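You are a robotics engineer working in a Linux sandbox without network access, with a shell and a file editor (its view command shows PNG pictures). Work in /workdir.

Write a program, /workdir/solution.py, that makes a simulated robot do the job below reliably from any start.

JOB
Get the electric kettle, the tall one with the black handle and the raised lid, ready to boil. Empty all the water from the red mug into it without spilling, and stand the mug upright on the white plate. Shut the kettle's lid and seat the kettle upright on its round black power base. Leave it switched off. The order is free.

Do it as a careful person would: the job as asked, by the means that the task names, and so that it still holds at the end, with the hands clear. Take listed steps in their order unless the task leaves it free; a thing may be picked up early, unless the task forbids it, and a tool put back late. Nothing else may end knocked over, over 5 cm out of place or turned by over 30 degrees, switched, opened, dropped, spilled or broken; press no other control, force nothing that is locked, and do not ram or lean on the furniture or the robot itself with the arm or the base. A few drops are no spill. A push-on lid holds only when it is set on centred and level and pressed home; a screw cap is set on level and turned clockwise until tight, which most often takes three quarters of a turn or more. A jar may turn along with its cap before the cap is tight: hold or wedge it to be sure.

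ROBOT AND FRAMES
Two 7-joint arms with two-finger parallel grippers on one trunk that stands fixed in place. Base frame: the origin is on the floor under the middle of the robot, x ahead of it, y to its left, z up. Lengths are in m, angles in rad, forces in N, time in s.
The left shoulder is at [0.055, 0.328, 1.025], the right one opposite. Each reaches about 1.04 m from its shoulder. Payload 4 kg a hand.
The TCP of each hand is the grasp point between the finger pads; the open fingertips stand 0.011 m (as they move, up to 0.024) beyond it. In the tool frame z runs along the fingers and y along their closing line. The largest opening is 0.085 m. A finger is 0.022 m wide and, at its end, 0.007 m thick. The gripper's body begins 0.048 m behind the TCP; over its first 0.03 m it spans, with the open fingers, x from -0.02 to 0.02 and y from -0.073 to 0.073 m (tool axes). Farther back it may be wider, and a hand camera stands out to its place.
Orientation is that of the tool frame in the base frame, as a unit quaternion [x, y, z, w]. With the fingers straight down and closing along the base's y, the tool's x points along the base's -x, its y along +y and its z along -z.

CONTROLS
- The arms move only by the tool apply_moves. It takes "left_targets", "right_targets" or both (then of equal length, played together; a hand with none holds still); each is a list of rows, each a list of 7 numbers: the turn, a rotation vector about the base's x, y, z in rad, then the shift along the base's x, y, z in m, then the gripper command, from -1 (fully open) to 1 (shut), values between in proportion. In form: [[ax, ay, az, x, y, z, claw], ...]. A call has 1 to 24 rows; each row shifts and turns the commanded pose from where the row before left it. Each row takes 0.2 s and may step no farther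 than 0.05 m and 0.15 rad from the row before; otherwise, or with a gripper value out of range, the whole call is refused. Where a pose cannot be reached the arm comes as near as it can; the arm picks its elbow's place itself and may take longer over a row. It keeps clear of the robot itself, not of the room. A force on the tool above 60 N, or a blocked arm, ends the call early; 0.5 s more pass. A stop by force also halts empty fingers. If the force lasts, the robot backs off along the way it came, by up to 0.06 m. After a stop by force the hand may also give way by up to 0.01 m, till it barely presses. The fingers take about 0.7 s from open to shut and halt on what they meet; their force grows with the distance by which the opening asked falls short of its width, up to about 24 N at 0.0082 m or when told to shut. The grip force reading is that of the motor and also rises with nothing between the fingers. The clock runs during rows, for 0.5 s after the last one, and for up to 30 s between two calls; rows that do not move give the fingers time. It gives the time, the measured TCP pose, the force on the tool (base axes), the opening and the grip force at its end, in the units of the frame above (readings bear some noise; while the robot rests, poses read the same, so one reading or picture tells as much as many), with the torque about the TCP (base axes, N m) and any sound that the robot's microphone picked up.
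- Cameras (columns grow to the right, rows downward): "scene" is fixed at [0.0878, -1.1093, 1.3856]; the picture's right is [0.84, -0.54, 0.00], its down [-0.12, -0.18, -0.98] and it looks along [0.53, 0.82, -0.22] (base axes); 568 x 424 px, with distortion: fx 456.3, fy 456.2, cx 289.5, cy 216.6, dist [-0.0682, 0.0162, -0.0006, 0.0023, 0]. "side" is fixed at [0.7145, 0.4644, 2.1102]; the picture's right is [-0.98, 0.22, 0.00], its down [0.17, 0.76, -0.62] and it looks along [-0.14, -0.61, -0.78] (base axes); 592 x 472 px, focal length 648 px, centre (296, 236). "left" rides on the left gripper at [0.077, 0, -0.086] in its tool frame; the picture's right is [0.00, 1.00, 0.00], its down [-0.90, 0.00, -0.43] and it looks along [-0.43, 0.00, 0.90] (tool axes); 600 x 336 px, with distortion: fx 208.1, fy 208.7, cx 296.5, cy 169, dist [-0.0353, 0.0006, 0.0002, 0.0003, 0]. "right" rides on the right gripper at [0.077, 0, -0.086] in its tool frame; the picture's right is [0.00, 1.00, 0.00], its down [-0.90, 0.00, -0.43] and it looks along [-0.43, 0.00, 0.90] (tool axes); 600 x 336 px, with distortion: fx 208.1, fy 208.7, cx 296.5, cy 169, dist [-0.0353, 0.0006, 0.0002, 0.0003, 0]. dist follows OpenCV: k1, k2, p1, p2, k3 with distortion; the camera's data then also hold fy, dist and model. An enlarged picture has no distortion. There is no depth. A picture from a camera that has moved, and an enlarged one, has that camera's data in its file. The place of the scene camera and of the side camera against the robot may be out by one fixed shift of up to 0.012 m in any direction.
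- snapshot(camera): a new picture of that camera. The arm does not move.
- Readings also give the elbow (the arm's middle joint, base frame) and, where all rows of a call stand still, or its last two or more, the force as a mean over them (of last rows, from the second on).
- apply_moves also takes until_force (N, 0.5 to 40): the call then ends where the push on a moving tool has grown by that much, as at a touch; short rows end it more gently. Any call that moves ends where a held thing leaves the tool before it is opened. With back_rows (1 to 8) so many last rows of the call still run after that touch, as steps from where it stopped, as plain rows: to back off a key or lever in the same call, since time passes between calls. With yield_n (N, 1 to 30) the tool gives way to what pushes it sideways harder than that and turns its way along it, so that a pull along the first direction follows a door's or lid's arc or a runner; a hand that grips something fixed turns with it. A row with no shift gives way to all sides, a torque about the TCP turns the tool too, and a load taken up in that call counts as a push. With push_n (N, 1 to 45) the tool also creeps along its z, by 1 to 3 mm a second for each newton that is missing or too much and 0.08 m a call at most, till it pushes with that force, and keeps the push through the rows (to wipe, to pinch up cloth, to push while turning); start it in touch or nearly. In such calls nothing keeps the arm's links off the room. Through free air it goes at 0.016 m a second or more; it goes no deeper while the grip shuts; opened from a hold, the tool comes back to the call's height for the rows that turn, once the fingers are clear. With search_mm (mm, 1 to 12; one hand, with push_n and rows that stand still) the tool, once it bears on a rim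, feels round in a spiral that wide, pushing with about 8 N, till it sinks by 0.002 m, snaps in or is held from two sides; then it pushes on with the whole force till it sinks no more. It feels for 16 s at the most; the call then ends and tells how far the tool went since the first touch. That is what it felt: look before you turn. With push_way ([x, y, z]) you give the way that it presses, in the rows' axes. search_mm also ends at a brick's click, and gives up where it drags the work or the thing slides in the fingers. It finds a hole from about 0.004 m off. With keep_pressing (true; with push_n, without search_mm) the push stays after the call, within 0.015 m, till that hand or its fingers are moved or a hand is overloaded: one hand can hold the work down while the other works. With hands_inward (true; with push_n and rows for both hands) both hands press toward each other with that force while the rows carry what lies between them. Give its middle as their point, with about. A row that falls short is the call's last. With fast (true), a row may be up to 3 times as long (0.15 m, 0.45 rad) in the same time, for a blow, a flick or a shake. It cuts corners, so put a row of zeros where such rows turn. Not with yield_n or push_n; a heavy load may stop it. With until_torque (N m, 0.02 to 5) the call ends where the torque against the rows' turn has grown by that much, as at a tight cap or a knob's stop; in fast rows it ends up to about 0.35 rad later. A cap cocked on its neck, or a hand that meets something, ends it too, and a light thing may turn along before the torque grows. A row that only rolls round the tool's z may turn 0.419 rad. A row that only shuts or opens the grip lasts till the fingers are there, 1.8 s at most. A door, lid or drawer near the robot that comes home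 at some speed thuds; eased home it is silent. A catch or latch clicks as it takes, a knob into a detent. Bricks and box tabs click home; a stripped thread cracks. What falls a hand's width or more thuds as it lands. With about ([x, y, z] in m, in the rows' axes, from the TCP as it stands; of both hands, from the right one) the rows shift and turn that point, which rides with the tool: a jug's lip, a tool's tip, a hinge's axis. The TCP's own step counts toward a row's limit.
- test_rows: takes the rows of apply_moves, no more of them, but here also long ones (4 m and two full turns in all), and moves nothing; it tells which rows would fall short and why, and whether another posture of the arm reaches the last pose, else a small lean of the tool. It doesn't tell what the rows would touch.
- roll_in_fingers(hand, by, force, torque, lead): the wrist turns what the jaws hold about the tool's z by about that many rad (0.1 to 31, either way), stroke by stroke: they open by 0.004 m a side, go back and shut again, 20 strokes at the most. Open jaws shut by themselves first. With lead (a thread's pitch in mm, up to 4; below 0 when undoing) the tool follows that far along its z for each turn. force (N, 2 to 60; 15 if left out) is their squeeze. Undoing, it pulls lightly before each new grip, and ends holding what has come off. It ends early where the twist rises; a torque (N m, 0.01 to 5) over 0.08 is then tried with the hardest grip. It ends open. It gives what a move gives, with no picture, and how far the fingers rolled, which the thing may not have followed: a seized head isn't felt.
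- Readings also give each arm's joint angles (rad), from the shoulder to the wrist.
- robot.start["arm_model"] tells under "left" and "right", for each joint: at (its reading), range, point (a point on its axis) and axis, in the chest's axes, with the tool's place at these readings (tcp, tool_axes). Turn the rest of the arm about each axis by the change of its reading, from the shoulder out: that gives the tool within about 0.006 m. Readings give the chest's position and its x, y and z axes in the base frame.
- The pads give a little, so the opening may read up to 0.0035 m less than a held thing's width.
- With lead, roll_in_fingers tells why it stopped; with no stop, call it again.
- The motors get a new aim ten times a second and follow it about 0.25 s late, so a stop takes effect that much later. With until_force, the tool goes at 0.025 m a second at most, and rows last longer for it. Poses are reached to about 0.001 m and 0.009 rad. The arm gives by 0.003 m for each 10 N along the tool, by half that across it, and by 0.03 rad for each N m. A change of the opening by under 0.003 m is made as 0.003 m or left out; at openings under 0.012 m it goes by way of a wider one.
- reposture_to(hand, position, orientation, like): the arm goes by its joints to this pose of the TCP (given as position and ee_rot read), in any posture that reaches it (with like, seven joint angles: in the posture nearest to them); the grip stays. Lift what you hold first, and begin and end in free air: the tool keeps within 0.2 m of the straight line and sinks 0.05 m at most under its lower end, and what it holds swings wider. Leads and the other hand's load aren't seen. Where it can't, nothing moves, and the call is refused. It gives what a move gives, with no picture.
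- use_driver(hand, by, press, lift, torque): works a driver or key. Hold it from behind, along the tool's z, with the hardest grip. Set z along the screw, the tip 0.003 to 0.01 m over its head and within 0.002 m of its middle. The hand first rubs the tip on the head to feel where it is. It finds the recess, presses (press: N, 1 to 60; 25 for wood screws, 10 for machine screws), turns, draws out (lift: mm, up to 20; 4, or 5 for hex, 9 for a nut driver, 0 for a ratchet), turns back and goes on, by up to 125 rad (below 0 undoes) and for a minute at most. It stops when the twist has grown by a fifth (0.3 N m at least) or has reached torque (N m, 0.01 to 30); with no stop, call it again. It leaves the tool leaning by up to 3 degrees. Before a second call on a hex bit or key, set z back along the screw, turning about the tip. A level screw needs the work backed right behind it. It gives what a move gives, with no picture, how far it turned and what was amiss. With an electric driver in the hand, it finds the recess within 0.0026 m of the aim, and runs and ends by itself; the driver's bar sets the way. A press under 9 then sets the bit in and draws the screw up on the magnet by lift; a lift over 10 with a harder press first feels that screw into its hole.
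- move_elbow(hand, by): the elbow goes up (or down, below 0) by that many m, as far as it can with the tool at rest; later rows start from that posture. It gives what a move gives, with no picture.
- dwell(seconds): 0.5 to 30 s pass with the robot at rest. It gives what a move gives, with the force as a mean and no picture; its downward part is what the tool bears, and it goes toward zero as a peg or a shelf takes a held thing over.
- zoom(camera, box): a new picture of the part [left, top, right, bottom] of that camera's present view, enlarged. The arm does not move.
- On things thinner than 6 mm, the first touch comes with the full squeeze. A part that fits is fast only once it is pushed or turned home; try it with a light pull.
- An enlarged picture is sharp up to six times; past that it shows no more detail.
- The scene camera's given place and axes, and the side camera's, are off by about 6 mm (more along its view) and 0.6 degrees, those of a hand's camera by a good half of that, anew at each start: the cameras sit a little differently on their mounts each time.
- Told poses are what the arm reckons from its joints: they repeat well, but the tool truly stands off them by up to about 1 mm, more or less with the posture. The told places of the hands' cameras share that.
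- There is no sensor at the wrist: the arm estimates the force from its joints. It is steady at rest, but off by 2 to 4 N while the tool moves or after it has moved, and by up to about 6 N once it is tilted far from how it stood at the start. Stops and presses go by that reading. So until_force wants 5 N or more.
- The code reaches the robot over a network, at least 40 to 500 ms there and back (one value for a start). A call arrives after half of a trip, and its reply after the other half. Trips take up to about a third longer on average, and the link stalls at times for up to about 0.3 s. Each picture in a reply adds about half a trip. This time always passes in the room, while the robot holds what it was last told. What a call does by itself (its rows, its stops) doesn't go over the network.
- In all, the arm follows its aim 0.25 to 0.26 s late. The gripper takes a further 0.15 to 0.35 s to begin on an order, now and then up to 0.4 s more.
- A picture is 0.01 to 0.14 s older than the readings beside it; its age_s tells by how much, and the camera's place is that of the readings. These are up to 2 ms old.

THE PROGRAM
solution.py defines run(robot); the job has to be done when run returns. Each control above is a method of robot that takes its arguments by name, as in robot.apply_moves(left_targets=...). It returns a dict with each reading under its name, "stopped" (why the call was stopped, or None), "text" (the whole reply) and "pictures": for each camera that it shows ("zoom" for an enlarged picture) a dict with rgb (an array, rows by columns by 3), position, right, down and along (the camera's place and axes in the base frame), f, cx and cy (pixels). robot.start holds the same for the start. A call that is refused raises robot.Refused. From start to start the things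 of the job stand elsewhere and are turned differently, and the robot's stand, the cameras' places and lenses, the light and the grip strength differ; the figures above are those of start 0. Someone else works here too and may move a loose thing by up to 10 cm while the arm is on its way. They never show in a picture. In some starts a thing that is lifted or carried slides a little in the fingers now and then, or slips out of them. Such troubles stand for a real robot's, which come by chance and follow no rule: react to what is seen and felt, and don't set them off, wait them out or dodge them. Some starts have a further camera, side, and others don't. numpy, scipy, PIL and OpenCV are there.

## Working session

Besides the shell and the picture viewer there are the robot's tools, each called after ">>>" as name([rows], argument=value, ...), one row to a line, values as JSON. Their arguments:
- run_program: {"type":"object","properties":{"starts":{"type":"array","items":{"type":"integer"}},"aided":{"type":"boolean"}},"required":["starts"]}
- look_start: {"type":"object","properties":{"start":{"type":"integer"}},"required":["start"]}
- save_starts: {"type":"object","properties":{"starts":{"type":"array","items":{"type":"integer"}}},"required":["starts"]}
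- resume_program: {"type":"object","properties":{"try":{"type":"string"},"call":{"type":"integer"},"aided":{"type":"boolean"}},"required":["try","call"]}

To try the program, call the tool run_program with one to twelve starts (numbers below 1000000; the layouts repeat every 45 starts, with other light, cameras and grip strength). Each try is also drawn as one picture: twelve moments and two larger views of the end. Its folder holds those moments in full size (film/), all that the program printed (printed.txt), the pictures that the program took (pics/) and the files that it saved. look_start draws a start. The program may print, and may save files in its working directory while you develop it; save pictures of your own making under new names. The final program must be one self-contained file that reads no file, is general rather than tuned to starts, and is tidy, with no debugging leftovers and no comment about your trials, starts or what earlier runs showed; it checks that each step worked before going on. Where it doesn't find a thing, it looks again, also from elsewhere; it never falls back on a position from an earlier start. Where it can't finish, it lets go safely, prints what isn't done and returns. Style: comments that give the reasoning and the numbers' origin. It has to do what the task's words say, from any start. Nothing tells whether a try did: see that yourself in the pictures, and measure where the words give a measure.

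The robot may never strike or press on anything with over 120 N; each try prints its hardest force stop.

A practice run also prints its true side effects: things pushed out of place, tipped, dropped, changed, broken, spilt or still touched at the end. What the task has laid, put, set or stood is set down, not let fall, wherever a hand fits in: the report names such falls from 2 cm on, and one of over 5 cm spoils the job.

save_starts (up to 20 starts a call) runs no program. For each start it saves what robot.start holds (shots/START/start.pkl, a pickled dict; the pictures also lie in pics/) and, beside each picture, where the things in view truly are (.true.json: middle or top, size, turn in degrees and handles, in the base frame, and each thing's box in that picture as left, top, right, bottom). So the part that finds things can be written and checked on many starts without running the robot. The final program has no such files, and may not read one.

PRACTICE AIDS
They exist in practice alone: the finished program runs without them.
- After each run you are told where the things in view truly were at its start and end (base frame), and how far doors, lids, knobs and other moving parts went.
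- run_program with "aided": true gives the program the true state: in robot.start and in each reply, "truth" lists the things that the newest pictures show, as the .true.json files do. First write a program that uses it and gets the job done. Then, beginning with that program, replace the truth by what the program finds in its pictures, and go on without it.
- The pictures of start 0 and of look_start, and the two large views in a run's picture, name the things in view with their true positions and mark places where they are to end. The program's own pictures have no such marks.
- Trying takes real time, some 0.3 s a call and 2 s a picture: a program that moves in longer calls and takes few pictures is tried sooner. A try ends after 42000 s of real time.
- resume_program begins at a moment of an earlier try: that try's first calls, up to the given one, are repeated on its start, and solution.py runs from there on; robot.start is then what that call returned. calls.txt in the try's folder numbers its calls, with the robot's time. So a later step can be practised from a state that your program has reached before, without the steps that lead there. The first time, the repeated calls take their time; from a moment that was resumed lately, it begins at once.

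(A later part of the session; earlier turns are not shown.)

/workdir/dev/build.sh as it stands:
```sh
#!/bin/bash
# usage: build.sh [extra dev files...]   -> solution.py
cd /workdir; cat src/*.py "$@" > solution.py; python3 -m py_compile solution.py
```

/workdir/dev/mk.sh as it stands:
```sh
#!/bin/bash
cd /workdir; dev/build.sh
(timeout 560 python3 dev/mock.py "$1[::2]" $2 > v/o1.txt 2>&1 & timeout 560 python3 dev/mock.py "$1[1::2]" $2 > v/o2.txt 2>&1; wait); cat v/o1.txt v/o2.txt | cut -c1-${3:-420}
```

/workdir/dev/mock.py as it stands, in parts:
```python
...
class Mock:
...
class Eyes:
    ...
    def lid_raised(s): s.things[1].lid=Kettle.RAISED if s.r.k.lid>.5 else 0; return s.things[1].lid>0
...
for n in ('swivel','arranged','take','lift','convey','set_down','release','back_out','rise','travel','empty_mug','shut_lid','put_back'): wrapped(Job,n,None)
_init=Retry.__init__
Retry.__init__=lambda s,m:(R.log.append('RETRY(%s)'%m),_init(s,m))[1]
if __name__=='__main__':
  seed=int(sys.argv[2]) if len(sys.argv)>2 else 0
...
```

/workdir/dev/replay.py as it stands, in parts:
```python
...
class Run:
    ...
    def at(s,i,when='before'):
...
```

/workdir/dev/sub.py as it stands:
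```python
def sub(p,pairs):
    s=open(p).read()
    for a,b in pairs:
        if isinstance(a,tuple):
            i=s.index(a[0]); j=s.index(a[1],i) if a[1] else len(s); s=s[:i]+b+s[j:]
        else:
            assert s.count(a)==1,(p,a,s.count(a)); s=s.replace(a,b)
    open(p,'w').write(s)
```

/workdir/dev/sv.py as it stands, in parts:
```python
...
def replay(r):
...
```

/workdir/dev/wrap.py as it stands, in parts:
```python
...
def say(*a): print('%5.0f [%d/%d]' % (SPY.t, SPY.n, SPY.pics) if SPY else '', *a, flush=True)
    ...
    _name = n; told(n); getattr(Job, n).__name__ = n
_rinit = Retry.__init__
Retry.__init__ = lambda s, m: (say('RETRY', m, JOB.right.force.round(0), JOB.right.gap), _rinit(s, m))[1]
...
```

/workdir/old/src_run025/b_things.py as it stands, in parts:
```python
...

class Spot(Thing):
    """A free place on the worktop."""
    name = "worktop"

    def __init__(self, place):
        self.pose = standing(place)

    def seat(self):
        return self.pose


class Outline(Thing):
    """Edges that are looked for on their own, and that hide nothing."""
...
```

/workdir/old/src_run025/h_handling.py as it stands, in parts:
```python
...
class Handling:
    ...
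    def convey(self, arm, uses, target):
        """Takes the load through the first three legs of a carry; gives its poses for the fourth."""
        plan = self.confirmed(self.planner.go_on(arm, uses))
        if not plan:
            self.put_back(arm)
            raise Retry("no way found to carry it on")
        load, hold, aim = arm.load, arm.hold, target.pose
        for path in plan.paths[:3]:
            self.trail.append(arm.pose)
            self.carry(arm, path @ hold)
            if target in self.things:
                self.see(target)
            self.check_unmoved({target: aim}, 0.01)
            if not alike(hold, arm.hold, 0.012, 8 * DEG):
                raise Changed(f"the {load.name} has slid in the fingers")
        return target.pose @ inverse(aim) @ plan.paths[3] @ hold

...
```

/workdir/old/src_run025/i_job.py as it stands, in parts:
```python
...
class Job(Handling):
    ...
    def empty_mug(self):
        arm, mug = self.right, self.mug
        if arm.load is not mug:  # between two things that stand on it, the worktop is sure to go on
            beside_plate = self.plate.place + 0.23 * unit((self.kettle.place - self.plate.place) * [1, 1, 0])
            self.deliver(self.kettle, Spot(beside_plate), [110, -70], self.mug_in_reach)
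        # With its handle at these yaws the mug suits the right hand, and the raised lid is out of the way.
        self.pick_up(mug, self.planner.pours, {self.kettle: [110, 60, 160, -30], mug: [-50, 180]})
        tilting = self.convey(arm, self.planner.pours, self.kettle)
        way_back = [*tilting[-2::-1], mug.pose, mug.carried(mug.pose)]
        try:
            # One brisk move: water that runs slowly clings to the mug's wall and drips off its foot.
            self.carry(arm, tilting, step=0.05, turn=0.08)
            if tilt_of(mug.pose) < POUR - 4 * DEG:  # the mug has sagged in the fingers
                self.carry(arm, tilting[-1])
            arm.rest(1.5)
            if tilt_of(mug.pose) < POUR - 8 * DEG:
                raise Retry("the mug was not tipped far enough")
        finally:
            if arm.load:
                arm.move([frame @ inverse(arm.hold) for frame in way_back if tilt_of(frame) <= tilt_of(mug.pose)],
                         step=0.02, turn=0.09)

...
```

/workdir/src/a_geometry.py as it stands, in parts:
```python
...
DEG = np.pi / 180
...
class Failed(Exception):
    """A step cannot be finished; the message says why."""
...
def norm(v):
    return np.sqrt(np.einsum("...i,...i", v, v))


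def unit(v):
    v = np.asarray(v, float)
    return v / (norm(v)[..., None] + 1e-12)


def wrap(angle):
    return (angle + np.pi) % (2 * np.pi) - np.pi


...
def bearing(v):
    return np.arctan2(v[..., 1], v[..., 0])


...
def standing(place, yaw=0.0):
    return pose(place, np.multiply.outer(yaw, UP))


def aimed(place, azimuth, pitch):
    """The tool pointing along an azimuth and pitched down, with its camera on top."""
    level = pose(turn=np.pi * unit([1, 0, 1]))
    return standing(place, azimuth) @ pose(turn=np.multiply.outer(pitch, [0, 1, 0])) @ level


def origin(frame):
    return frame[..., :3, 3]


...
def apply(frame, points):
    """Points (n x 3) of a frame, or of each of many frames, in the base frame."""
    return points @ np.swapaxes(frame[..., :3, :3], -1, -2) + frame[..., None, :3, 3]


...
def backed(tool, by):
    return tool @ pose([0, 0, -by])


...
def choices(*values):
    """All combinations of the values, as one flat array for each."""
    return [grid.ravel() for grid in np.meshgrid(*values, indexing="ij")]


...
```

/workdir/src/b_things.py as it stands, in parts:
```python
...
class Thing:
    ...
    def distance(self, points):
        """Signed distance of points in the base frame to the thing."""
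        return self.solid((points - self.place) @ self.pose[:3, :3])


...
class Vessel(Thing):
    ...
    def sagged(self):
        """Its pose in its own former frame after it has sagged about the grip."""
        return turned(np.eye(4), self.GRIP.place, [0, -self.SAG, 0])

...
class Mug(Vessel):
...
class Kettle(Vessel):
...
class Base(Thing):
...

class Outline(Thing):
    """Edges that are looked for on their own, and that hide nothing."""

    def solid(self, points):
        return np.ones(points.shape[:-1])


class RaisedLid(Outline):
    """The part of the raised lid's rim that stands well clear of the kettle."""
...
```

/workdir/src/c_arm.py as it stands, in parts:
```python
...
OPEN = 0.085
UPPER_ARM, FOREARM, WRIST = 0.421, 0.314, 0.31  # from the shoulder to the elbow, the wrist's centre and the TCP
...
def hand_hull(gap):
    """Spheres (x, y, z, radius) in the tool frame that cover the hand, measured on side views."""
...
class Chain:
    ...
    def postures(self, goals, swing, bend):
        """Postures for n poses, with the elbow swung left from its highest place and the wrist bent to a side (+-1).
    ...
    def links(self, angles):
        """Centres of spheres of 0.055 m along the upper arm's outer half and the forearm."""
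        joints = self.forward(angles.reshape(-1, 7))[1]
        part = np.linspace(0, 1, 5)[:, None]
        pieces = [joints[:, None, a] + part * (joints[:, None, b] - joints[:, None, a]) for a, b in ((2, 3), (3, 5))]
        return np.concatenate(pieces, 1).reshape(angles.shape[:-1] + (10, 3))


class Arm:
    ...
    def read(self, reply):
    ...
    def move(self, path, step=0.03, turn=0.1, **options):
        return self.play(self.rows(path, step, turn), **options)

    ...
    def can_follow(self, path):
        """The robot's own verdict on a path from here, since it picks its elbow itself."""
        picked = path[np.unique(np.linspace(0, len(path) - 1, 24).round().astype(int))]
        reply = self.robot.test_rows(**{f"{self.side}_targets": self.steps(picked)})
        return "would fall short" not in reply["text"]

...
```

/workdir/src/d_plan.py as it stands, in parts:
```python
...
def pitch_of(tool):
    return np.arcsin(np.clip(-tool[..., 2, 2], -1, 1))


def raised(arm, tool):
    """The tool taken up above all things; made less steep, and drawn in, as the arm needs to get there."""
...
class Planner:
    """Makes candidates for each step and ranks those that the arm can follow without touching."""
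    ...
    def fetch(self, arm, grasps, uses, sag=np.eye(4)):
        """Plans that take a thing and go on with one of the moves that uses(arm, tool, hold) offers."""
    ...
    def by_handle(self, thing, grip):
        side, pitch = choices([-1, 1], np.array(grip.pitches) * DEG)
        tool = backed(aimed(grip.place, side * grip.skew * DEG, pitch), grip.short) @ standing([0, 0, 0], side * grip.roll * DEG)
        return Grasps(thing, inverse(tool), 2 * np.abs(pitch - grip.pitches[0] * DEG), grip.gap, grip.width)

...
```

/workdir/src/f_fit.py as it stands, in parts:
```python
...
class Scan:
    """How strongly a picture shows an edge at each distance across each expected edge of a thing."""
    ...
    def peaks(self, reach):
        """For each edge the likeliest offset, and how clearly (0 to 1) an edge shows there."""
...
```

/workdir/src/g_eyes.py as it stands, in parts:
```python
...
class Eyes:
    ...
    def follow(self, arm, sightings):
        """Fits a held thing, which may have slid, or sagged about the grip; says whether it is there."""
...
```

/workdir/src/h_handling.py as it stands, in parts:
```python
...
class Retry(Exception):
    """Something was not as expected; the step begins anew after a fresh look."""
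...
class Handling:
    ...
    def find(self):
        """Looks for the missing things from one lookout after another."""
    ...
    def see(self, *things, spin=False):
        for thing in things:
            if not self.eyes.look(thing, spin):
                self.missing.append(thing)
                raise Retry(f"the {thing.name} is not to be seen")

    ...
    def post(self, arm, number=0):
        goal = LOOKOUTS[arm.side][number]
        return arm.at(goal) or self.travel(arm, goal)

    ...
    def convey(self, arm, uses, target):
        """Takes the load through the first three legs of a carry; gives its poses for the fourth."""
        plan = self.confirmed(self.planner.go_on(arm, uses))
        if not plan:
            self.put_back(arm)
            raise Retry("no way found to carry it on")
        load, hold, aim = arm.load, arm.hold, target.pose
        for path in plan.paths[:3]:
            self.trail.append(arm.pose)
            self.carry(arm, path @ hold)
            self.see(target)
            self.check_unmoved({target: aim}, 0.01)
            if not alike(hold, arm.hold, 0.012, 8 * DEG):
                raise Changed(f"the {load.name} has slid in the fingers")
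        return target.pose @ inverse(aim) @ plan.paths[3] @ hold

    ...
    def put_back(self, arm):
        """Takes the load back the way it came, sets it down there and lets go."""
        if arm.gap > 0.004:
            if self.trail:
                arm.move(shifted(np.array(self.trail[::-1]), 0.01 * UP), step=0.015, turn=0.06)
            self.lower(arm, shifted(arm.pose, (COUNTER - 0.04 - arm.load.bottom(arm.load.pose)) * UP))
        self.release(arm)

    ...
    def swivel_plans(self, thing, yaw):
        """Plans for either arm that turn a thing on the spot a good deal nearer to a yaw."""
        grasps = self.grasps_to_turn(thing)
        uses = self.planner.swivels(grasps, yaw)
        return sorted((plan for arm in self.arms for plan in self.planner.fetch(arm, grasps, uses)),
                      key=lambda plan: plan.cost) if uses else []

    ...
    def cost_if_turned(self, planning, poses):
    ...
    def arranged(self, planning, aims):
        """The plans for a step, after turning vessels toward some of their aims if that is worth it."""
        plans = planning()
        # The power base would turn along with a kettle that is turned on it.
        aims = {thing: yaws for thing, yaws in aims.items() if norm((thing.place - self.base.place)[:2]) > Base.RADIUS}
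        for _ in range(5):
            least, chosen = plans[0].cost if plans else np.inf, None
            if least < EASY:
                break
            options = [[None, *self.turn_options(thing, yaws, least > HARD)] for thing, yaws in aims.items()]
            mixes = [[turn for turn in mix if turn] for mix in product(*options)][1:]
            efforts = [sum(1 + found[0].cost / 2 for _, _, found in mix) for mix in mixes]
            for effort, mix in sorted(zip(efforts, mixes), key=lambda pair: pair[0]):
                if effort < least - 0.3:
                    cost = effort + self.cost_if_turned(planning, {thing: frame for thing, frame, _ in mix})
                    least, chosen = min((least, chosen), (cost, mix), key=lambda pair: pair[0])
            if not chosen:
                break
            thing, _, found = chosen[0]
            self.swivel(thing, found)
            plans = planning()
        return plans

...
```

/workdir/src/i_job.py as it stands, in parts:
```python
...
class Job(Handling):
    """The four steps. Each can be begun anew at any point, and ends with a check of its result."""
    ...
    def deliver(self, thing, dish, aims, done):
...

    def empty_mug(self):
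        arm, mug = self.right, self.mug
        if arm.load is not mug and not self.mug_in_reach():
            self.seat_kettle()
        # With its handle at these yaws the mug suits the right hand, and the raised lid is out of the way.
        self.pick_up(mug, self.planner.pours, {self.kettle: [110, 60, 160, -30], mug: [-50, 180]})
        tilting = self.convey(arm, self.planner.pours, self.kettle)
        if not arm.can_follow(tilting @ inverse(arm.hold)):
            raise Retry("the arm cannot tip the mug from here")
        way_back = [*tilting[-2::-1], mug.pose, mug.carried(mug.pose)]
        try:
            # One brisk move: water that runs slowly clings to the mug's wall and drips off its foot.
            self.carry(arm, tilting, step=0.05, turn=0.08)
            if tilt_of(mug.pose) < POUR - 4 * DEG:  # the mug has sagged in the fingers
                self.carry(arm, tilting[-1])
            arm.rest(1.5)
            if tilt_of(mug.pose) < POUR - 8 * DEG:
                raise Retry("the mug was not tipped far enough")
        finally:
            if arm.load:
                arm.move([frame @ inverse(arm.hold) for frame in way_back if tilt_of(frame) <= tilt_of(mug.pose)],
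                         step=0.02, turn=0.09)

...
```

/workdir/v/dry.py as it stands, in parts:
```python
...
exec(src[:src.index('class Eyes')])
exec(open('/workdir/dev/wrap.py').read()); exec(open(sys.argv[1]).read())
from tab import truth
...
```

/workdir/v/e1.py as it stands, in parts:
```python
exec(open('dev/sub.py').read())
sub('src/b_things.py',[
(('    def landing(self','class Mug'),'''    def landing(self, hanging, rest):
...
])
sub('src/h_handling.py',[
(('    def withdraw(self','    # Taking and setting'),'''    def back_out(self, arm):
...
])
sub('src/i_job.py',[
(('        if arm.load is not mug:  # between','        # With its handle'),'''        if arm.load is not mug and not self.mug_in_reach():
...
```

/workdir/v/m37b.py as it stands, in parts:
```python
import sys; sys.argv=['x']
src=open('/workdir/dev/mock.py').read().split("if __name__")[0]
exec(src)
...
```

View /workdir/v/a.png

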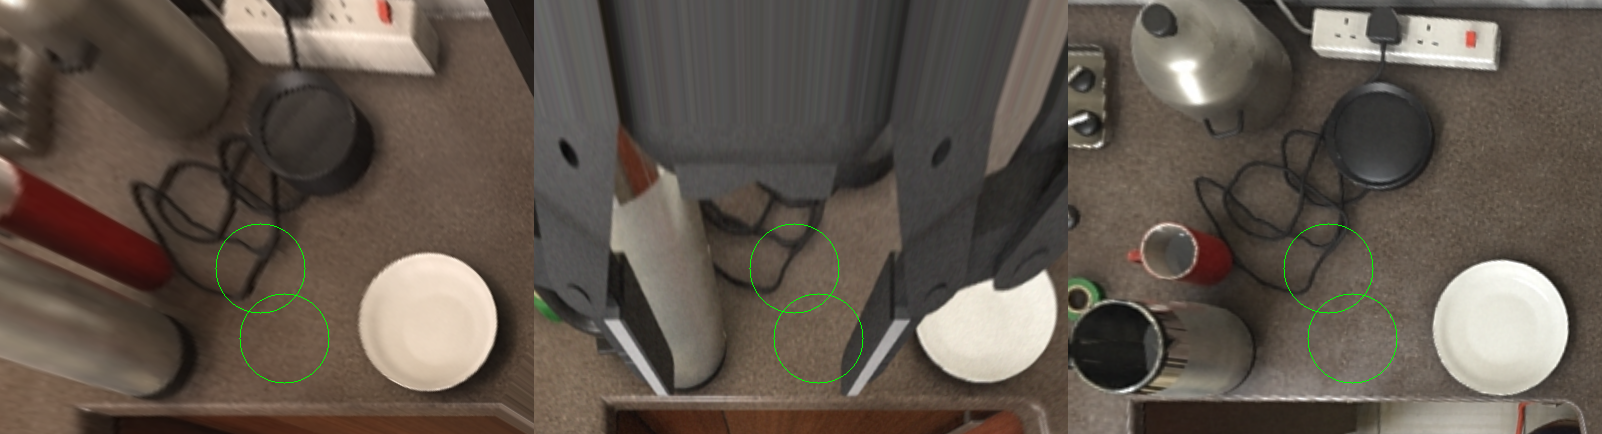

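```bash
cd /workdir && cat > v/m37c.py <<'EOF'
import sys; sys.argv=['x']
src=open('/workdir/dev/mock.py').read().split("if __name__")[0]
exec(src)
n=int(os.environ.get('N',37))
R=Mock(n,0); R.stage=''
job=Job(R)
for arm in job.arms: arm.move(raised(arm, arm.pose), step=0.04)
job.find()
P=job.planner; m=job.mug; k=job.kettle
grasps,sag=P.by_handle(m,m.GRIP),m.sagged()
planning=lambda: P.fetch(job.right,grasps,P.pours,sag)
k0=k.pose
for ky in (96,140,180,-120,-70):
    k.pose=k0; ks=[(p.arm.side,round(p.cost,1)) for p in job.swivel_plans(k,ky*DEG)[:1]]
    k.pose=standing(k.place,ky*DEG)
    print('kettle',ky,ks)
    for y in (-90,-50,0,180):
        pl=job.swivel_plans(m,y*DEG)
        print('  ',y, round(job.cost_if_turned(planning,{m:standing(m.place,y*DEG)}),1), [(p.arm.side,round(p.cost,1),round(bearing(p.paths[1][-1][:3,2])/DEG),round(bearing(p.paths[2][-1][:3,2])/DEG),round(pitch_of(p.paths[1][-1])/DEG)) for p in pl[:1]])
EOF
python3 v/m37c.py
```

```text
kettle 96 []
   -90 inf []
   -50 1.0 []
   0 inf []
   180 inf []
kettle 140 [('right', np.float64(1.4))]
   -90 inf []
   -50 1.3 []
   0 inf []
   180 inf []
kettle 180 [('right', np.float64(2.2))]
   -90 inf []
   -50 1.5 []
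   0 inf []
   180 inf []
kettle -120 [('right', np.float64(5.2))]
   -90 inf []
   -50 inf []
   0 inf []
   180 inf []
kettle -70 [('left', np.float64(6.9))]
   -90 inf []
   -50 inf []
   0 inf []
   180 inf []
```

```bash
cd /workdir && cat > v/m37d.py <<'EOF'
import sys; sys.argv=['x']
src=open('/workdir/dev/mock.py').read().split("if __name__")[0]
exec(src)
n=int(os.environ.get('N',37))
R=Mock(n,0); R.stage=''
job=Job(R)
for arm in job.arms: arm.move(raised(arm, arm.pose), step=0.04)
job.find()
P=job.planner; m=job.mug; k=job.kettle
for ky in (96,180):
  k.pose=standing(k.place,ky*DEG); print('kettle',ky)
  for arm in job.arms:
    az,pitch=choices(np.arange(-180,180,15)*DEG,np.array([25,40,55,70,89])*DEG)
    tool=backed(aimed(m.place+[0,0,Mug.HEIGHT-.02],az,pitch),.002)
    hand=hand_hull(OPEN); c=apply(tool,hand[:,:3]); room=(k.distance(c)-hand[:,3]).min(1)
    span=norm(origin(backed(tool,WRIST))-arm.chain.shoulder)
    best=np.full(len(az),-1.); lk=np.zeros(len(az))
    for sw in (0,30,-30):
      for b in (1,-1):
        q=arm.chain.postures(tool,np.full(len(az),sw*DEG),np.full(len(az),b)); po,sl=arm.chain.follow(q,tool[:,None])
        l=(k.distance(arm.chain.links(po[:,0]))-.055).min(1); up=sl>best; best[up]=sl[up]; lk[up]=l[up]
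    for i in np.flatnonzero((room>.004)&(span<.735)&(best>0)): print('  ',arm.side,'az %.0f pitch %.0f room %.3f span %.3f slack %.2f links %.3f'%(az[i]/DEG,pitch[i]/DEG,room[i],span[i],best[i],lk[i]))
EOF
python3 v/m37d.py
```

```text
kettle 96
   right az -135 pitch 89 room 0.008 span 0.719 slack 0.03 links -0.005
   right az -120 pitch 89 room 0.012 span 0.718 slack 0.04 links -0.006
   right az -60 pitch 89 room 0.007 span 0.713 slack 0.11 links -0.005
   right az -45 pitch 89 room 0.018 span 0.712 slack 0.13 links -0.004
   right az -30 pitch 89 room 0.020 span 0.711 slack 0.14 links -0.003
   right az -15 pitch 89 room 0.013 span 0.710 slack 0.15 links -0.002
   right az 0 pitch 89 room 0.010 span 0.710 slack 0.15 links -0.001
   right az 15 pitch 89 room 0.012 span 0.709 slack 0.15 links -0.001
   right az 30 pitch 89 room 0.017 span 0.710 slack 0.15 links 0.000
   right az 45 pitch 89 room 0.023 span 0.710 slack 0.14 links 0.001
   right az 60 pitch 89 room 0.011 span 0.711 slack 0.13 links 0.001
   right az 90 pitch 25 room 0.005 span 0.674 slack 0.43 links 0.155
   right az 120 pitch 89 room 0.008 span 0.716 slack 0.07 links 0.001
   right az 135 pitch 89 room 0.010 span 0.717 slack 0.05 links 0.000
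   left az -90 pitch 25 room 0.010 span 0.712 slack 0.21 links 0.144
kettle 180
   right az -120 pitch 89 room 0.009 span 0.718 slack 0.04 links -0.018
   right az -60 pitch 89 room 0.007 span 0.713 slack 0.11 links -0.014
   right az -45 pitch 89 room 0.018 span 0.712 slack 0.13 links -0.014
   right az -30 pitch 89 room 0.020 span 0.711 slack 0.14 links -0.013
   right az -15 pitch 89 room 0.013 span 0.710 slack 0.15 links -0.012
   right az 0 pitch 89 room 0.010 span 0.710 slack 0.15 links -0.012
   right az 15 pitch 89 room 0.012 span 0.709 slack 0.15 links -0.012
   right az 30 pitch 89 room 0.017 span 0.710 slack 0.15 links -0.012
   right az 45 pitch 89 room 0.023 span 0.710 slack 0.14 links -0.012
   right az 60 pitch 89 room 0.011 span 0.711 slack 0.13 links -0.013
   right az 90 pitch 25 room 0.005 span 0.674 slack 0.43 links 0.167
   right az 120 pitch 89 room 0.008 span 0.716 slack 0.07 links -0.017
   right az 135 pitch 89 room 0.005 span 0.717 slack 0.05 links -0.018
   left az -90 pitch 25 room 0.010 span 0.712 slack 0.21 links 0.203
```

```bash
cd /workdir && cat > v/e2.py <<'EOF'
exec(open('dev/sub.py').read())
sub('src/b_things.py',[
('class Outline(','''class Spot(Thing):
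    """A free place on the worktop."""
    name = "worktop"

    def __init__(self, place):
        self.pose = standing(place)

    def seat(self):
        return self.pose


class Outline('''),
])
sub('src/h_handling.py',[
('''            self.see(target)
''','''            if target in self.things:
                self.see(target)
'''),
('''        # The power base would turn along with a kettle that is turned on it.
        aims = {thing: yaws for thing, yaws in aims.items() if norm((thing.place - self.base.place)[:2]) > Base.RADIUS}
''',''),
])
sub('src/i_job.py',[
(('        if arm.load is not mug and not','        # With its handle'),'''        if arm.load is not mug:  # between two things that stand on it, the worktop is sure to go on
            beside_plate = self.plate.place + SPOT * unit((self.kettle.place - self.plate.place) * [1, 1, 0])
            self.deliver(self.kettle, Spot(beside_plate), [110, -70], self.mug_in_reach)
'''),
])
s=open('dev/mock.py').read().replace("_init=Retry.__init__","""_go=Planner.go_on
def go_on(s,arm,uses):
    p=_go(s,arm,uses); R.log.append('g%.1f'%p[0].cost if p else 'g-'); return p
Planner.go_on=go_on
_init=Retry.__init__"""); open('dev/mock.py','w').write(s)
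EOF
python3 v/e2.py; cat > v/m37e.py <<'EOF'
import sys
src=open('/workdir/dev/mock.py').read()
a,b=src.split("if __name__")
exec(a)
for SPOT in eval(sys.argv[3]):
    print(SPOT); exec("if __name__"+b)
EOF
(python3 v/m37e.py "[37]" 0 "[.2,.23]" > v/o1.txt &  python3 v/m37e.py "[37]" 0 "[.27,.31]" > v/o2.txt; wait); cut -c1-400 v/o1.txt v/o2.txt
```

```text
0.2
37 ok  m94 k96 t400+28 rep6 d0.84 tq0.99 ez1.22 c2.1 g0.7 r:ket 59>19 c3.2 g3.0 g2.6 c1.7 c0.2 c2.8 g1.0  
0.23
37 ok  m94 k96 t391+27 rep4 d0.84 tq0.99 ez1.11 c2.1 g0.7 r:ket 59>19 c1.9 g1.9 g5.7 c1.4 c0.2 c3.8 g1.1  
0.27
37 ok  m94 k96 t427+36 rep5 d0.84 tq0.97 ez1.18 c2.1 g0.7 r:ket 59>19 c1.8 g1.6 g2.2 c1.8 c0.2 r:ket 19>139 c2.8 g1.2  
0.31
37 ok  m94 k96 t789+53 rep4 d0.84 tq0.98 ez1.14 c2.0 g0.7 RETRY(the kettle does not stand well on the worktop) c1.0 g0.5 RETRY(the kettle does not stand well on the worktop) c0.9 g0.8 RETRY(the kettle does not stand well on the worktop) c1.3 g0.9 RETRY(the kettle does not stand well on the worktop) c1.5 g0.6 RETRY(the kettle does not stand well on the worktop) c1.4 g0.9 RETRY(the kettle does not s
```

```bash
cd /workdir && sed -i 's/self.plate.place + SPOT \* unit/self.plate.place + 0.26 * unit/' src/i_job.py && cat > v/lid2.py <<'EOF'
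exec(open('/workdir/dev/replay.py').read())
for name in sys.argv[1:]:
    r=Run(name); out=[]
    k=r.by['kettle']
    for i,e in enumerate(r.LOG):
        if e['what']=='look' and e['thing']=='kettle' and e['out'] and e['last']-e['first']<4:
            ld=e['before']['arms']['right'][3]
            lid=e['T'].get('kettle lid',{}).get('now')
            if ld=='kettle': continue
            _,V=r.at(i,'after'); k.lid=Kettle.RAISED
            scans=[Scan(v,RaisedLid(k),[r.by['mug']],.004) for v in V]
            shown=[x for s in scans for o,c in [s.peaks(.002)] for x in c*(abs(o)<.003)]
            up=e['T']['kettle lid']['centre'][2]>1.18
            out.append(('M' if ld else '')+('U' if up else 'd')+'%d'%(100*sum(shown)/max(len(shown),1))+('/%d'%len(shown) if len(shown)<60 else ''))
    print(name,' '.join(out),flush=True)
EOF
cd runs; A=$(ls -d 025_start* ); B=$(ls -d 024_start*); cd ..; (python3 v/lid2.py $A > v/o1.txt 2>&1 & python3 v/lid2.py $B > v/o2.txt 2>&1; wait); cat v/o1.txt v/o2.txt
```

```text
025_start14 U61 U61 U67 U59 MU58 MU61 MU58 U63 U65 U67 d13 d13 d13 d13 d18 d14 d22 d16 d16 d16
025_start15 U71 U72 U80 U74 MU81 MU80 MU73 U81 U77 U79 d16 d12 d15 d15 d16 d15 d14 d19/53 d14 d15 d15 d13 d13 d17 d18/46 d11 d11 d11 d12 d12 d13 d15 d8 d9
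025_start18 U66 U66 U67 U59 MU62 MU68 MU67 U68 U54 U55 U55 U76 U74 U71 U68 d11 d12 d11 d11 d17 d19 d18 d16 d20 d18 d19 d16 d18 d20 d12 d8 d8 d8 d11 d10 d15 d13 d11 d12 d12 d10 d13 d11 d13 d12 d13 d12 d11 d13 d12 d19 d15 d16
025_start19 U66 U65 U67 U62 MU61 MU77 MU79/59 U58 U54 U68 d28/51 d27/50 d28/51 d29/51 d30/58 d40/47 d31/41 d4/37 d9/53 d6
025_start25 U81 U80 U77 MU78 MU90 MU90 U88 U86 U85 d9 d10/42 d8 d8 d13 d12/56 d16/50 d16/43 d14/56 d14
025_start26 U87 U86 U87 U90 U89/54 U77 U64 U67 MU65 MU73 MU76 U64 U58 U62 d15/47 d17/49 d14/46 d14/46 d16/51 d30/44 d27/37 d1/18 d11/40 d13/51
025_start36 U81 U80 U81 U78 U74 U89/48 U76 U78 MU77 MU78 MU87/49 U75 U82/52 U78 d20/59 d18/41 d21/59 d22/59 d17/55 d22/47 d26/41 d13/27 d15/43 d14/42 d13/42
025_start37 U89 U89 U86 U89 U89 U82 U80 U79 U80 U83 U82 U77/52 d10 d8 d8 d8 d9 Md11 Md8 Md16 Md23 Md12 Md10 d10 d10 d11 d21 d17 d14 d8 d14 Md11 Md8 Md10 Md9 Md9 Md22 Md15 Md14 Md22
025_start39 U87 U87 U90 U88 U89 U57 U58 U63 U57 MU65 MU64 MU63 MU58 MU57 MU61 U57 U55 U55 d17 d17 d18 d18 d20 d21/58 d18/50 d39/38 d20/54 d22/59 d36/50 d33/44 d12/26 d12/52 d10
025_start41 U65 U64 U70 U70 U71 U87 U77 U83 U84 MU84 MU84 MU82 U82 U77 U73 d23 d27 d23 d22 d22 d22 d21 d16 d16 d21
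025_start7 U86 U85 U92 U90 U90 U90 U87 U90 MU92 MU88 MU91 U90 U84 U83 d31 d28 d32 d33 d32/59 d40 d35/58 d27/41 d22/49 d26/50
025_start8 U64 U65 U67 U52 MU60 MU62 MU65 U61 U61 U63 U60 U64 d11 d11 d9 d10 d9/37 d21/56 d15/55 d17/52 d13 d9
024_start0 U73 U69 U61 U63/56 U90 U84 U91 U91 MU89 MU89 MU88 U90 U86 U85 d22 d30 d23 d22 d17 d21 d25 d10/52 d11 d9
024_start1 U68 U64 U68 U67 U69 MU59 MU74 MU69 U64 U71 U73 d32 d42/54 d30 d30 d31 d39 d34 d29 d17 d19 d15 d15 d17 d17 d18 d26 d16
024_start12 U75 U72 U76 MU75 MU84 MU77 U80 U77 U76 d10 d7 d8 d9 d12 d10 d9 d28 d19 d19
024_start13 U76 U80 U82 U77 U75 U64 U66 U63 MU69 MU69 MU77 U66 U56 U61 d14 d16 d13 d15 d13 d11 d17 d36/48 d21/52 d13
024_start14 U61 U66 U58 MU58 MU62 MU66 U61 U62 U58/53 U67 U70 U68/47 U72 U67 U69/45 U74 U71 U69/45 U68 U69 U69/43 U71 U70 U70/45 U70 U68 U70/45 U69 U68 U71/43 U73 U71 U66/45 U71 U70 U71/45 U72 U69 U71/45 U73 U69/59 U70/44
024_start2 U78 U70 MU77 MU76 MU71 U66 U66 U67 U65 U70 U71 d25 d15 d24 d24 d28 d29 d28 d13/49 d16 d16 d16 d18 d15/39 d23/39 d14/31 d13 d10/44 d16 d27/59 d12/45 d13 d12
024_start21 U76 U76 U80 U74 U60 U47 U56 MU61 MU61 MU63 U55 U47 U47 d16 d15/48 d16 d16 d18 d17 d19/59 d31/56 d12/59 d14/59 d15 d17 d34/59 d3 d7/57 d6
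024_start28 U82 U84 U82 MU84 MU81 MU78 U80 U81 U79 d19 d18 d17 d19 d21 d26 d23 d25 d24 d25
024_start34 U70 U66 U78 MU76 MU75 MU62 U72 U65 U68 d17 d16 d20 d20 d17 d18 d17 d20 d11 d11
024_start36 U81 U81 U78 U75 U86/50 U79 U79 MU78 MU79/58 MU82/55 U80/50 U80/51 U77 d19/58 d8/38 d19/58 d19/58 d19/58 d20/58 d20/58 d19/58 d19/58 d20/58 d19/58 d18/58 d18/58 d19/58 d18/58 d20/58 d19/58 d20/58 d20/58 d19/58 d19/58 d19/58 d19/58 d19/58 d19/58 d18/58
024_start5 U87 U89 U89 MU89 MU88 MU87 U88 U87 U72 d19 d17 d20 d19 d17 d23 d23 d27 d19 d19 d19 d25 d24 d21 d21 d18
024_start8 U64 U66 U55 MU58 MU62 MU68 U52 U59 U62 d12 d12 d11 d11 d10/32 d16/57 d15/51 d20/56 d9/32 d9/32 d12/38 d22/57 d22/59 d13/39 d14/59 d15/59 d14/33 d14/57 d16/48 d16/47 d14 d9
```

```bash
cd /workdir && cat > v/e3.py <<'EOF'
exec(open('dev/sub.py').read())
sub('src/i_job.py',[
('''    def empty_mug(self):
''','''    def check_lid_up(self):
        """No water may go onto a shut lid. Before giving up, both hands look again from their lookouts."""
        if not self.eyes.lid_raised():
            self.put_back(self.right)
            self.post(self.right)
            self.see(self.kettle)
            raise Retry("the lid is not seen") if self.eyes.lid_raised() else Failed("the lid has fallen shut")

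    def empty_mug(self):
'''),
('''        if not arm.can_follow(tilting''','''        self.check_lid_up()
        if not arm.can_follow(tilting'''),
])
s=open('dev/wrap.py').read().replace("_rinit = Retry.__init__","""_go = Planner.go_on
def go_on(s, arm, uses):
    p = _go(s, arm, uses); say('   go_on', '%.1f' % p[0].cost if p else 'none'); return p
Planner.go_on = go_on
_ex = Planner.exits
def exits(s, arm):
    p = _ex(s, arm); say('   exit', '%.1f %s' % (p[0].cost, origin(p[0].paths[0][-1]) - origin(arm.pose)) if p else 'NONE'); return p
Planner.exits = exits
_rinit = Retry.__init__"""); open('dev/wrap.py','w').write(s)
EOF
python3 v/e3.py; dev/mk.sh "range(0,23)"
```

```text
 0 ok  m126 k-170 t390+73 rep6 d0.80 tq0.93 ez1.32 r:ket -170>109 r:mug 126>-49 c2.0 g0.7 g1.1 c0.9 c0.2 c1.4 g0.7  
 2 ok  m-28 k153 t304+22 rep4 d0.68 tq0.88 ez1.28 c1.6 g1.1 g3.2 c0.7 c0.2 c3.2 g2.0  
 4 ok  m-84 k23 t373+36 rep3 d0.73 tq0.97 ez1.17 r:mug -84>-50 c2.0 g1.7 g1.9 c1.1 c0.5 l:ket 23>0 c2.6 g1.4  
 6 ok  m-6 k19 t385+32 rep4 d0.76 tq0.78 ez1.31 r:mug -6>-50 c2.7 g1.2 g0.8 c1.2 c0.2 l:ket 19>139 c2.6 g0.8  
 8 ok  m-138 k5 t404+66 rep5 d0.86 tq1.00 ez1.14 r:mug -138>-49 c4.9 g2.2 g- RETRY(no way found to carry it on) c2.8 g2.4 c2.0 c0.4 c10.1 g7.4  
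10 ok  m25 k13 t383+36 rep4 d0.75 tq0.76 ez1.30 r:mug 25>-50 c1.5 g0.5 g1.3 c2.4 c0.2 l:ket 13>139 c2.1 g0.4  
12 ok  m15 k159 t331+35 rep4 d0.77 tq0.79 ez1.30 r:mug 15>-49 c2.1 g1.1 g1.0 c0.6 c0.2 c1.7 g0.3  
14 ok  m147 k159 t342+42 rep4 d0.90 tq1.07 ez1.22 r:mug 147>-49 c2.4 g1.3 g0.9 c0.6 c0.2 c6.3 g3.9  
16 ok  m108 k124 t335+36 rep4 d0.76 tq0.92 ez1.25 r:mug 108>-49 c2.0 g1.0 g1.2 c0.9 c0.2 c2.6 g1.2  
18 ok  m49 k9 t381+24 rep4 d0.78 tq0.92 ez1.27 r:mug 49>-49 c2.6 g1.8 g0.5 l:ket 9>109 c0.9 c0.4 c1.5 g0.8  
20 ok  m70 k-7 t291+9 rep2 d0.71 tq0.97 ez1.29 c1.3 g0.9 g0.8 c1.3 c0.2 c1.7 g1.2  
22 ok  m78 k78 t335+16 rep4 d0.84 tq1.04 ez1.26 r:mug 78>-49 c1.4 g0.5 g0.5 c1.5 c0.2 c2.2 g1.1  
 1 ok  m-165 k-167 t325+46 rep3 d0.65 tq0.92 ez1.31 r:mug -165>-50 c3.2 g1.7 g1.8 c0.6 c0.2 c0.9 g0.5  
 3 ok  m-19 k162 t304+20 rep4 d0.71 tq0.89 ez1.31 c2.9 g1.6 g1.3 c0.6 c0.2 c1.0 g0.2  
 5 ok  m-86 k80 t326+31 rep3 d0.88 tq1.06 ez1.21 r:mug -86>-50 c1.0 g0.1 g0.4 c1.4 c0.2 c3.5 g2.8  
 7 ok  m-141 k73 t324+38 rep2 d0.67 tq0.89 ez1.33 r:mug -141>-49 c2.5 g0.2 g1.3 c1.4 c0.2 c0.0 g0.0  
 9 ok  m3 k-105 t378+61 rep5 d0.74 tq0.89 ez1.28 l:ket -105>-180 r:mug 3>-50 c2.7 g1.5 g0.7 c0.5 c0.2 c0.7 g0.3  
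11 ok  m-121 k113 t329+21 rep4 d0.77 tq0.91 ez1.33 r:mug -121>-50 c1.4 g0.6 g1.2 c1.0 c0.2 c1.3 g0.3  
13 ok  m-95 k-94 t370+48 rep5 d0.65 tq0.89 ez1.25 r:ket -94>-30 r:mug -95>179 c2.7 g1.7 g3.8 c1.2 c0.2 c0.8 g0.8  
15 ok  m89 k123 t338+42 rep4 d0.70 tq0.80 ez1.33 r:mug 89>-50 c2.5 g0.8 g1.7 c0.9 c0.2 c1.4 g0.0  
17 ok  m-62 k140 t302+21 rep3 d0.80 tq0.90 ez1.23 c2.6 g1.9 g1.3 c0.8 c0.2 c2.6 g1.2  
19 ok  m-5 k-45 t336+40 rep3 d0.87 tq1.01 ez1.26 r:mug -5>-180 c2.9 g1.5 g2.6 c0.8 c0.2 c1.8 g0.9  
21 ok  m175 k-83 t330+31 rep3 d0.88 tq1.04 ez1.23 r:ket -83>-29 c3.2 g1.5 g1.7 c1.1 c0.2 c2.2 g1.3  
```

```bash
cd /workdir && dev/mk.sh "range(23,45)"
```

```text
23 ok  m129 k-106 t374+59 rep2 d0.75 tq0.78 ez1.29 l:ket -106>-180 r:mug 129>-50 c3.7 g1.6 g0.3 c0.5 c0.2 c0.7 g0.3  
25 ok  m88 k-88 t288+23 rep2 d0.74 tq0.90 ez1.35 c2.2 g1.6 g7.7 c0.5 c0.2 c1.8 g0.7  
27 ok  m102 k172 t341+33 rep4 d0.67 tq0.84 ez1.35 r:mug 102>-49 c2.0 g1.5 g1.6 c0.6 c0.2 c0.7 g0.4  
29 ok  m65 k-15 t301+25 rep5 d0.76 tq0.94 ez1.22 c2.2 g1.8 g1.0 c1.3 c0.2 c2.2 g1.4  
31 ok  m-13 k-96 t380+36 rep4 d0.84 tq1.03 ez1.22 r:ket -96>-30 r:mug -13>-180 c2.6 g1.4 g0.8 c1.2 c0.4 c2.0 g1.7  
33 ok  m50 k-173 t329+45 rep2 d0.76 tq0.86 ez1.31 r:mug 50>-49 c3.2 g1.6 g2.5 c0.3 c0.4 c0.9 g0.3  
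35 ok  m34 k88 t316+32 rep2 d0.79 tq0.90 ez1.32 r:mug 34>-50 c1.8 g0.4 g1.5 c1.1 c0.3 c1.3 g0.6  
37 ok  m94 k96 t389+31 rep4 d0.84 tq0.99 ez1.18 c2.1 g0.7 r:ket 59>20 c1.8 g1.7 g2.4 c1.8 c0.4 c4.5 g1.4  
39 ok  m-89 k-89 t369+73 rep4 d0.70 tq0.91 ez1.11 r:ket -89>-10 r:mug -89>-50 c7.3 g8.3 g2.6 c1.4 c0.2 c2.2 g0.8  
41 ok  m19 k-180 t371+52 rep4 d0.88 tq1.03 ez1.25 r:ket -180>109 r:mug 19>-50 c1.9 g0.6 g0.7 c0.8 c0.4 c2.1 g1.5  
43 ok  m8 k166 t324+34 rep4 d0.81 tq0.92 ez1.31 r:mug 8>-49 c2.1 g1.1 g1.2 c0.6 c0.2 c1.3 g0.2  
24 ok  m103 k29 t404+34 rep6 d0.79 tq0.90 ez1.29 r:mug 103>-49 c1.5 g0.6 g2.1 c1.1 c0.2 l:ket 29>140 c3.1 g1.6  
26 ok  m42 k-87 t294+23 rep3 d0.73 tq0.91 ez1.30 c3.6 g2.1 g7.1 c0.6 c0.2 c1.7 g0.6  
28 ok  m19 k74 t384+29 rep4 d0.86 tq1.02 ez1.24 r:mug 19>-49 c1.2 g0.4 g0.5 c0.6 c0.3 l:ket 74>139 c2.3 g0.9  
30 ok  m-99 k-9 t384+23 rep5 d0.83 tq1.02 ez1.22 r:mug -99>179 c2.0 g1.3 g0.5 r:ket -9>-89 c0.4 c0.4 c1.6 g0.8  
32 ok  m-89 k-174 t321+28 rep3 d0.75 tq0.88 ez1.31 r:mug -89>-50 c2.5 g2.2 g0.9 c0.6 c0.4 c0.9 g0.4  
34 ok  m-15 k138 t334+20 rep3 d0.88 tq1.02 ez1.24 l:mug -15>-50 c1.3 g0.7 g0.9 c0.6 c0.4 c2.0 g0.8  
36 ok  m131 k-119 t350+25 rep5 d0.78 tq0.93 ez1.23 r:ket -119>-29 c2.8 g1.7 g1.8 c1.2 c0.4 c1.9 g1.0  
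38 ok  m-174 k-101 t378+53 rep3 d0.66 tq0.71 ez1.29 l:ket -101>-180 r:mug -174>-49 c1.8 g1.4 g0.9 c0.5 c0.2 c0.5 g0.1  
40 ok  m-82 k-24 t343+22 rep3 d0.83 tq0.97 ez1.28 r:mug -82>-180 c2.1 g2.3 g0.7 c1.3 c0.2 c1.9 g0.9  
42 ok  m-162 k39 t304+46 rep5 d0.74 tq1.00 ez1.23 c3.9 g3.8 g2.5 c0.8 c0.2 c7.8 g4.1  
44 ok  m-89 k46 t393+28 rep6 d0.76 tq0.86 ez1.16 r:mug -89>-50 c1.5 g0.5 g1.3 c0.9 c0.2 l:ket 46>140 c2.3 g0.9  
```

```bash
cd /workdir
dev/build.sh dev/wrap.py && wc -l solution.py && grep -n "check_lid_up\|def back_out\|def rise" solution.py
```

```text
2006 solution.py
1572:    def back_out(self, arm):
1578:    def rise(self, arm):
1778:    def check_lid_up(self):
1794:        self.check_lid_up()
```

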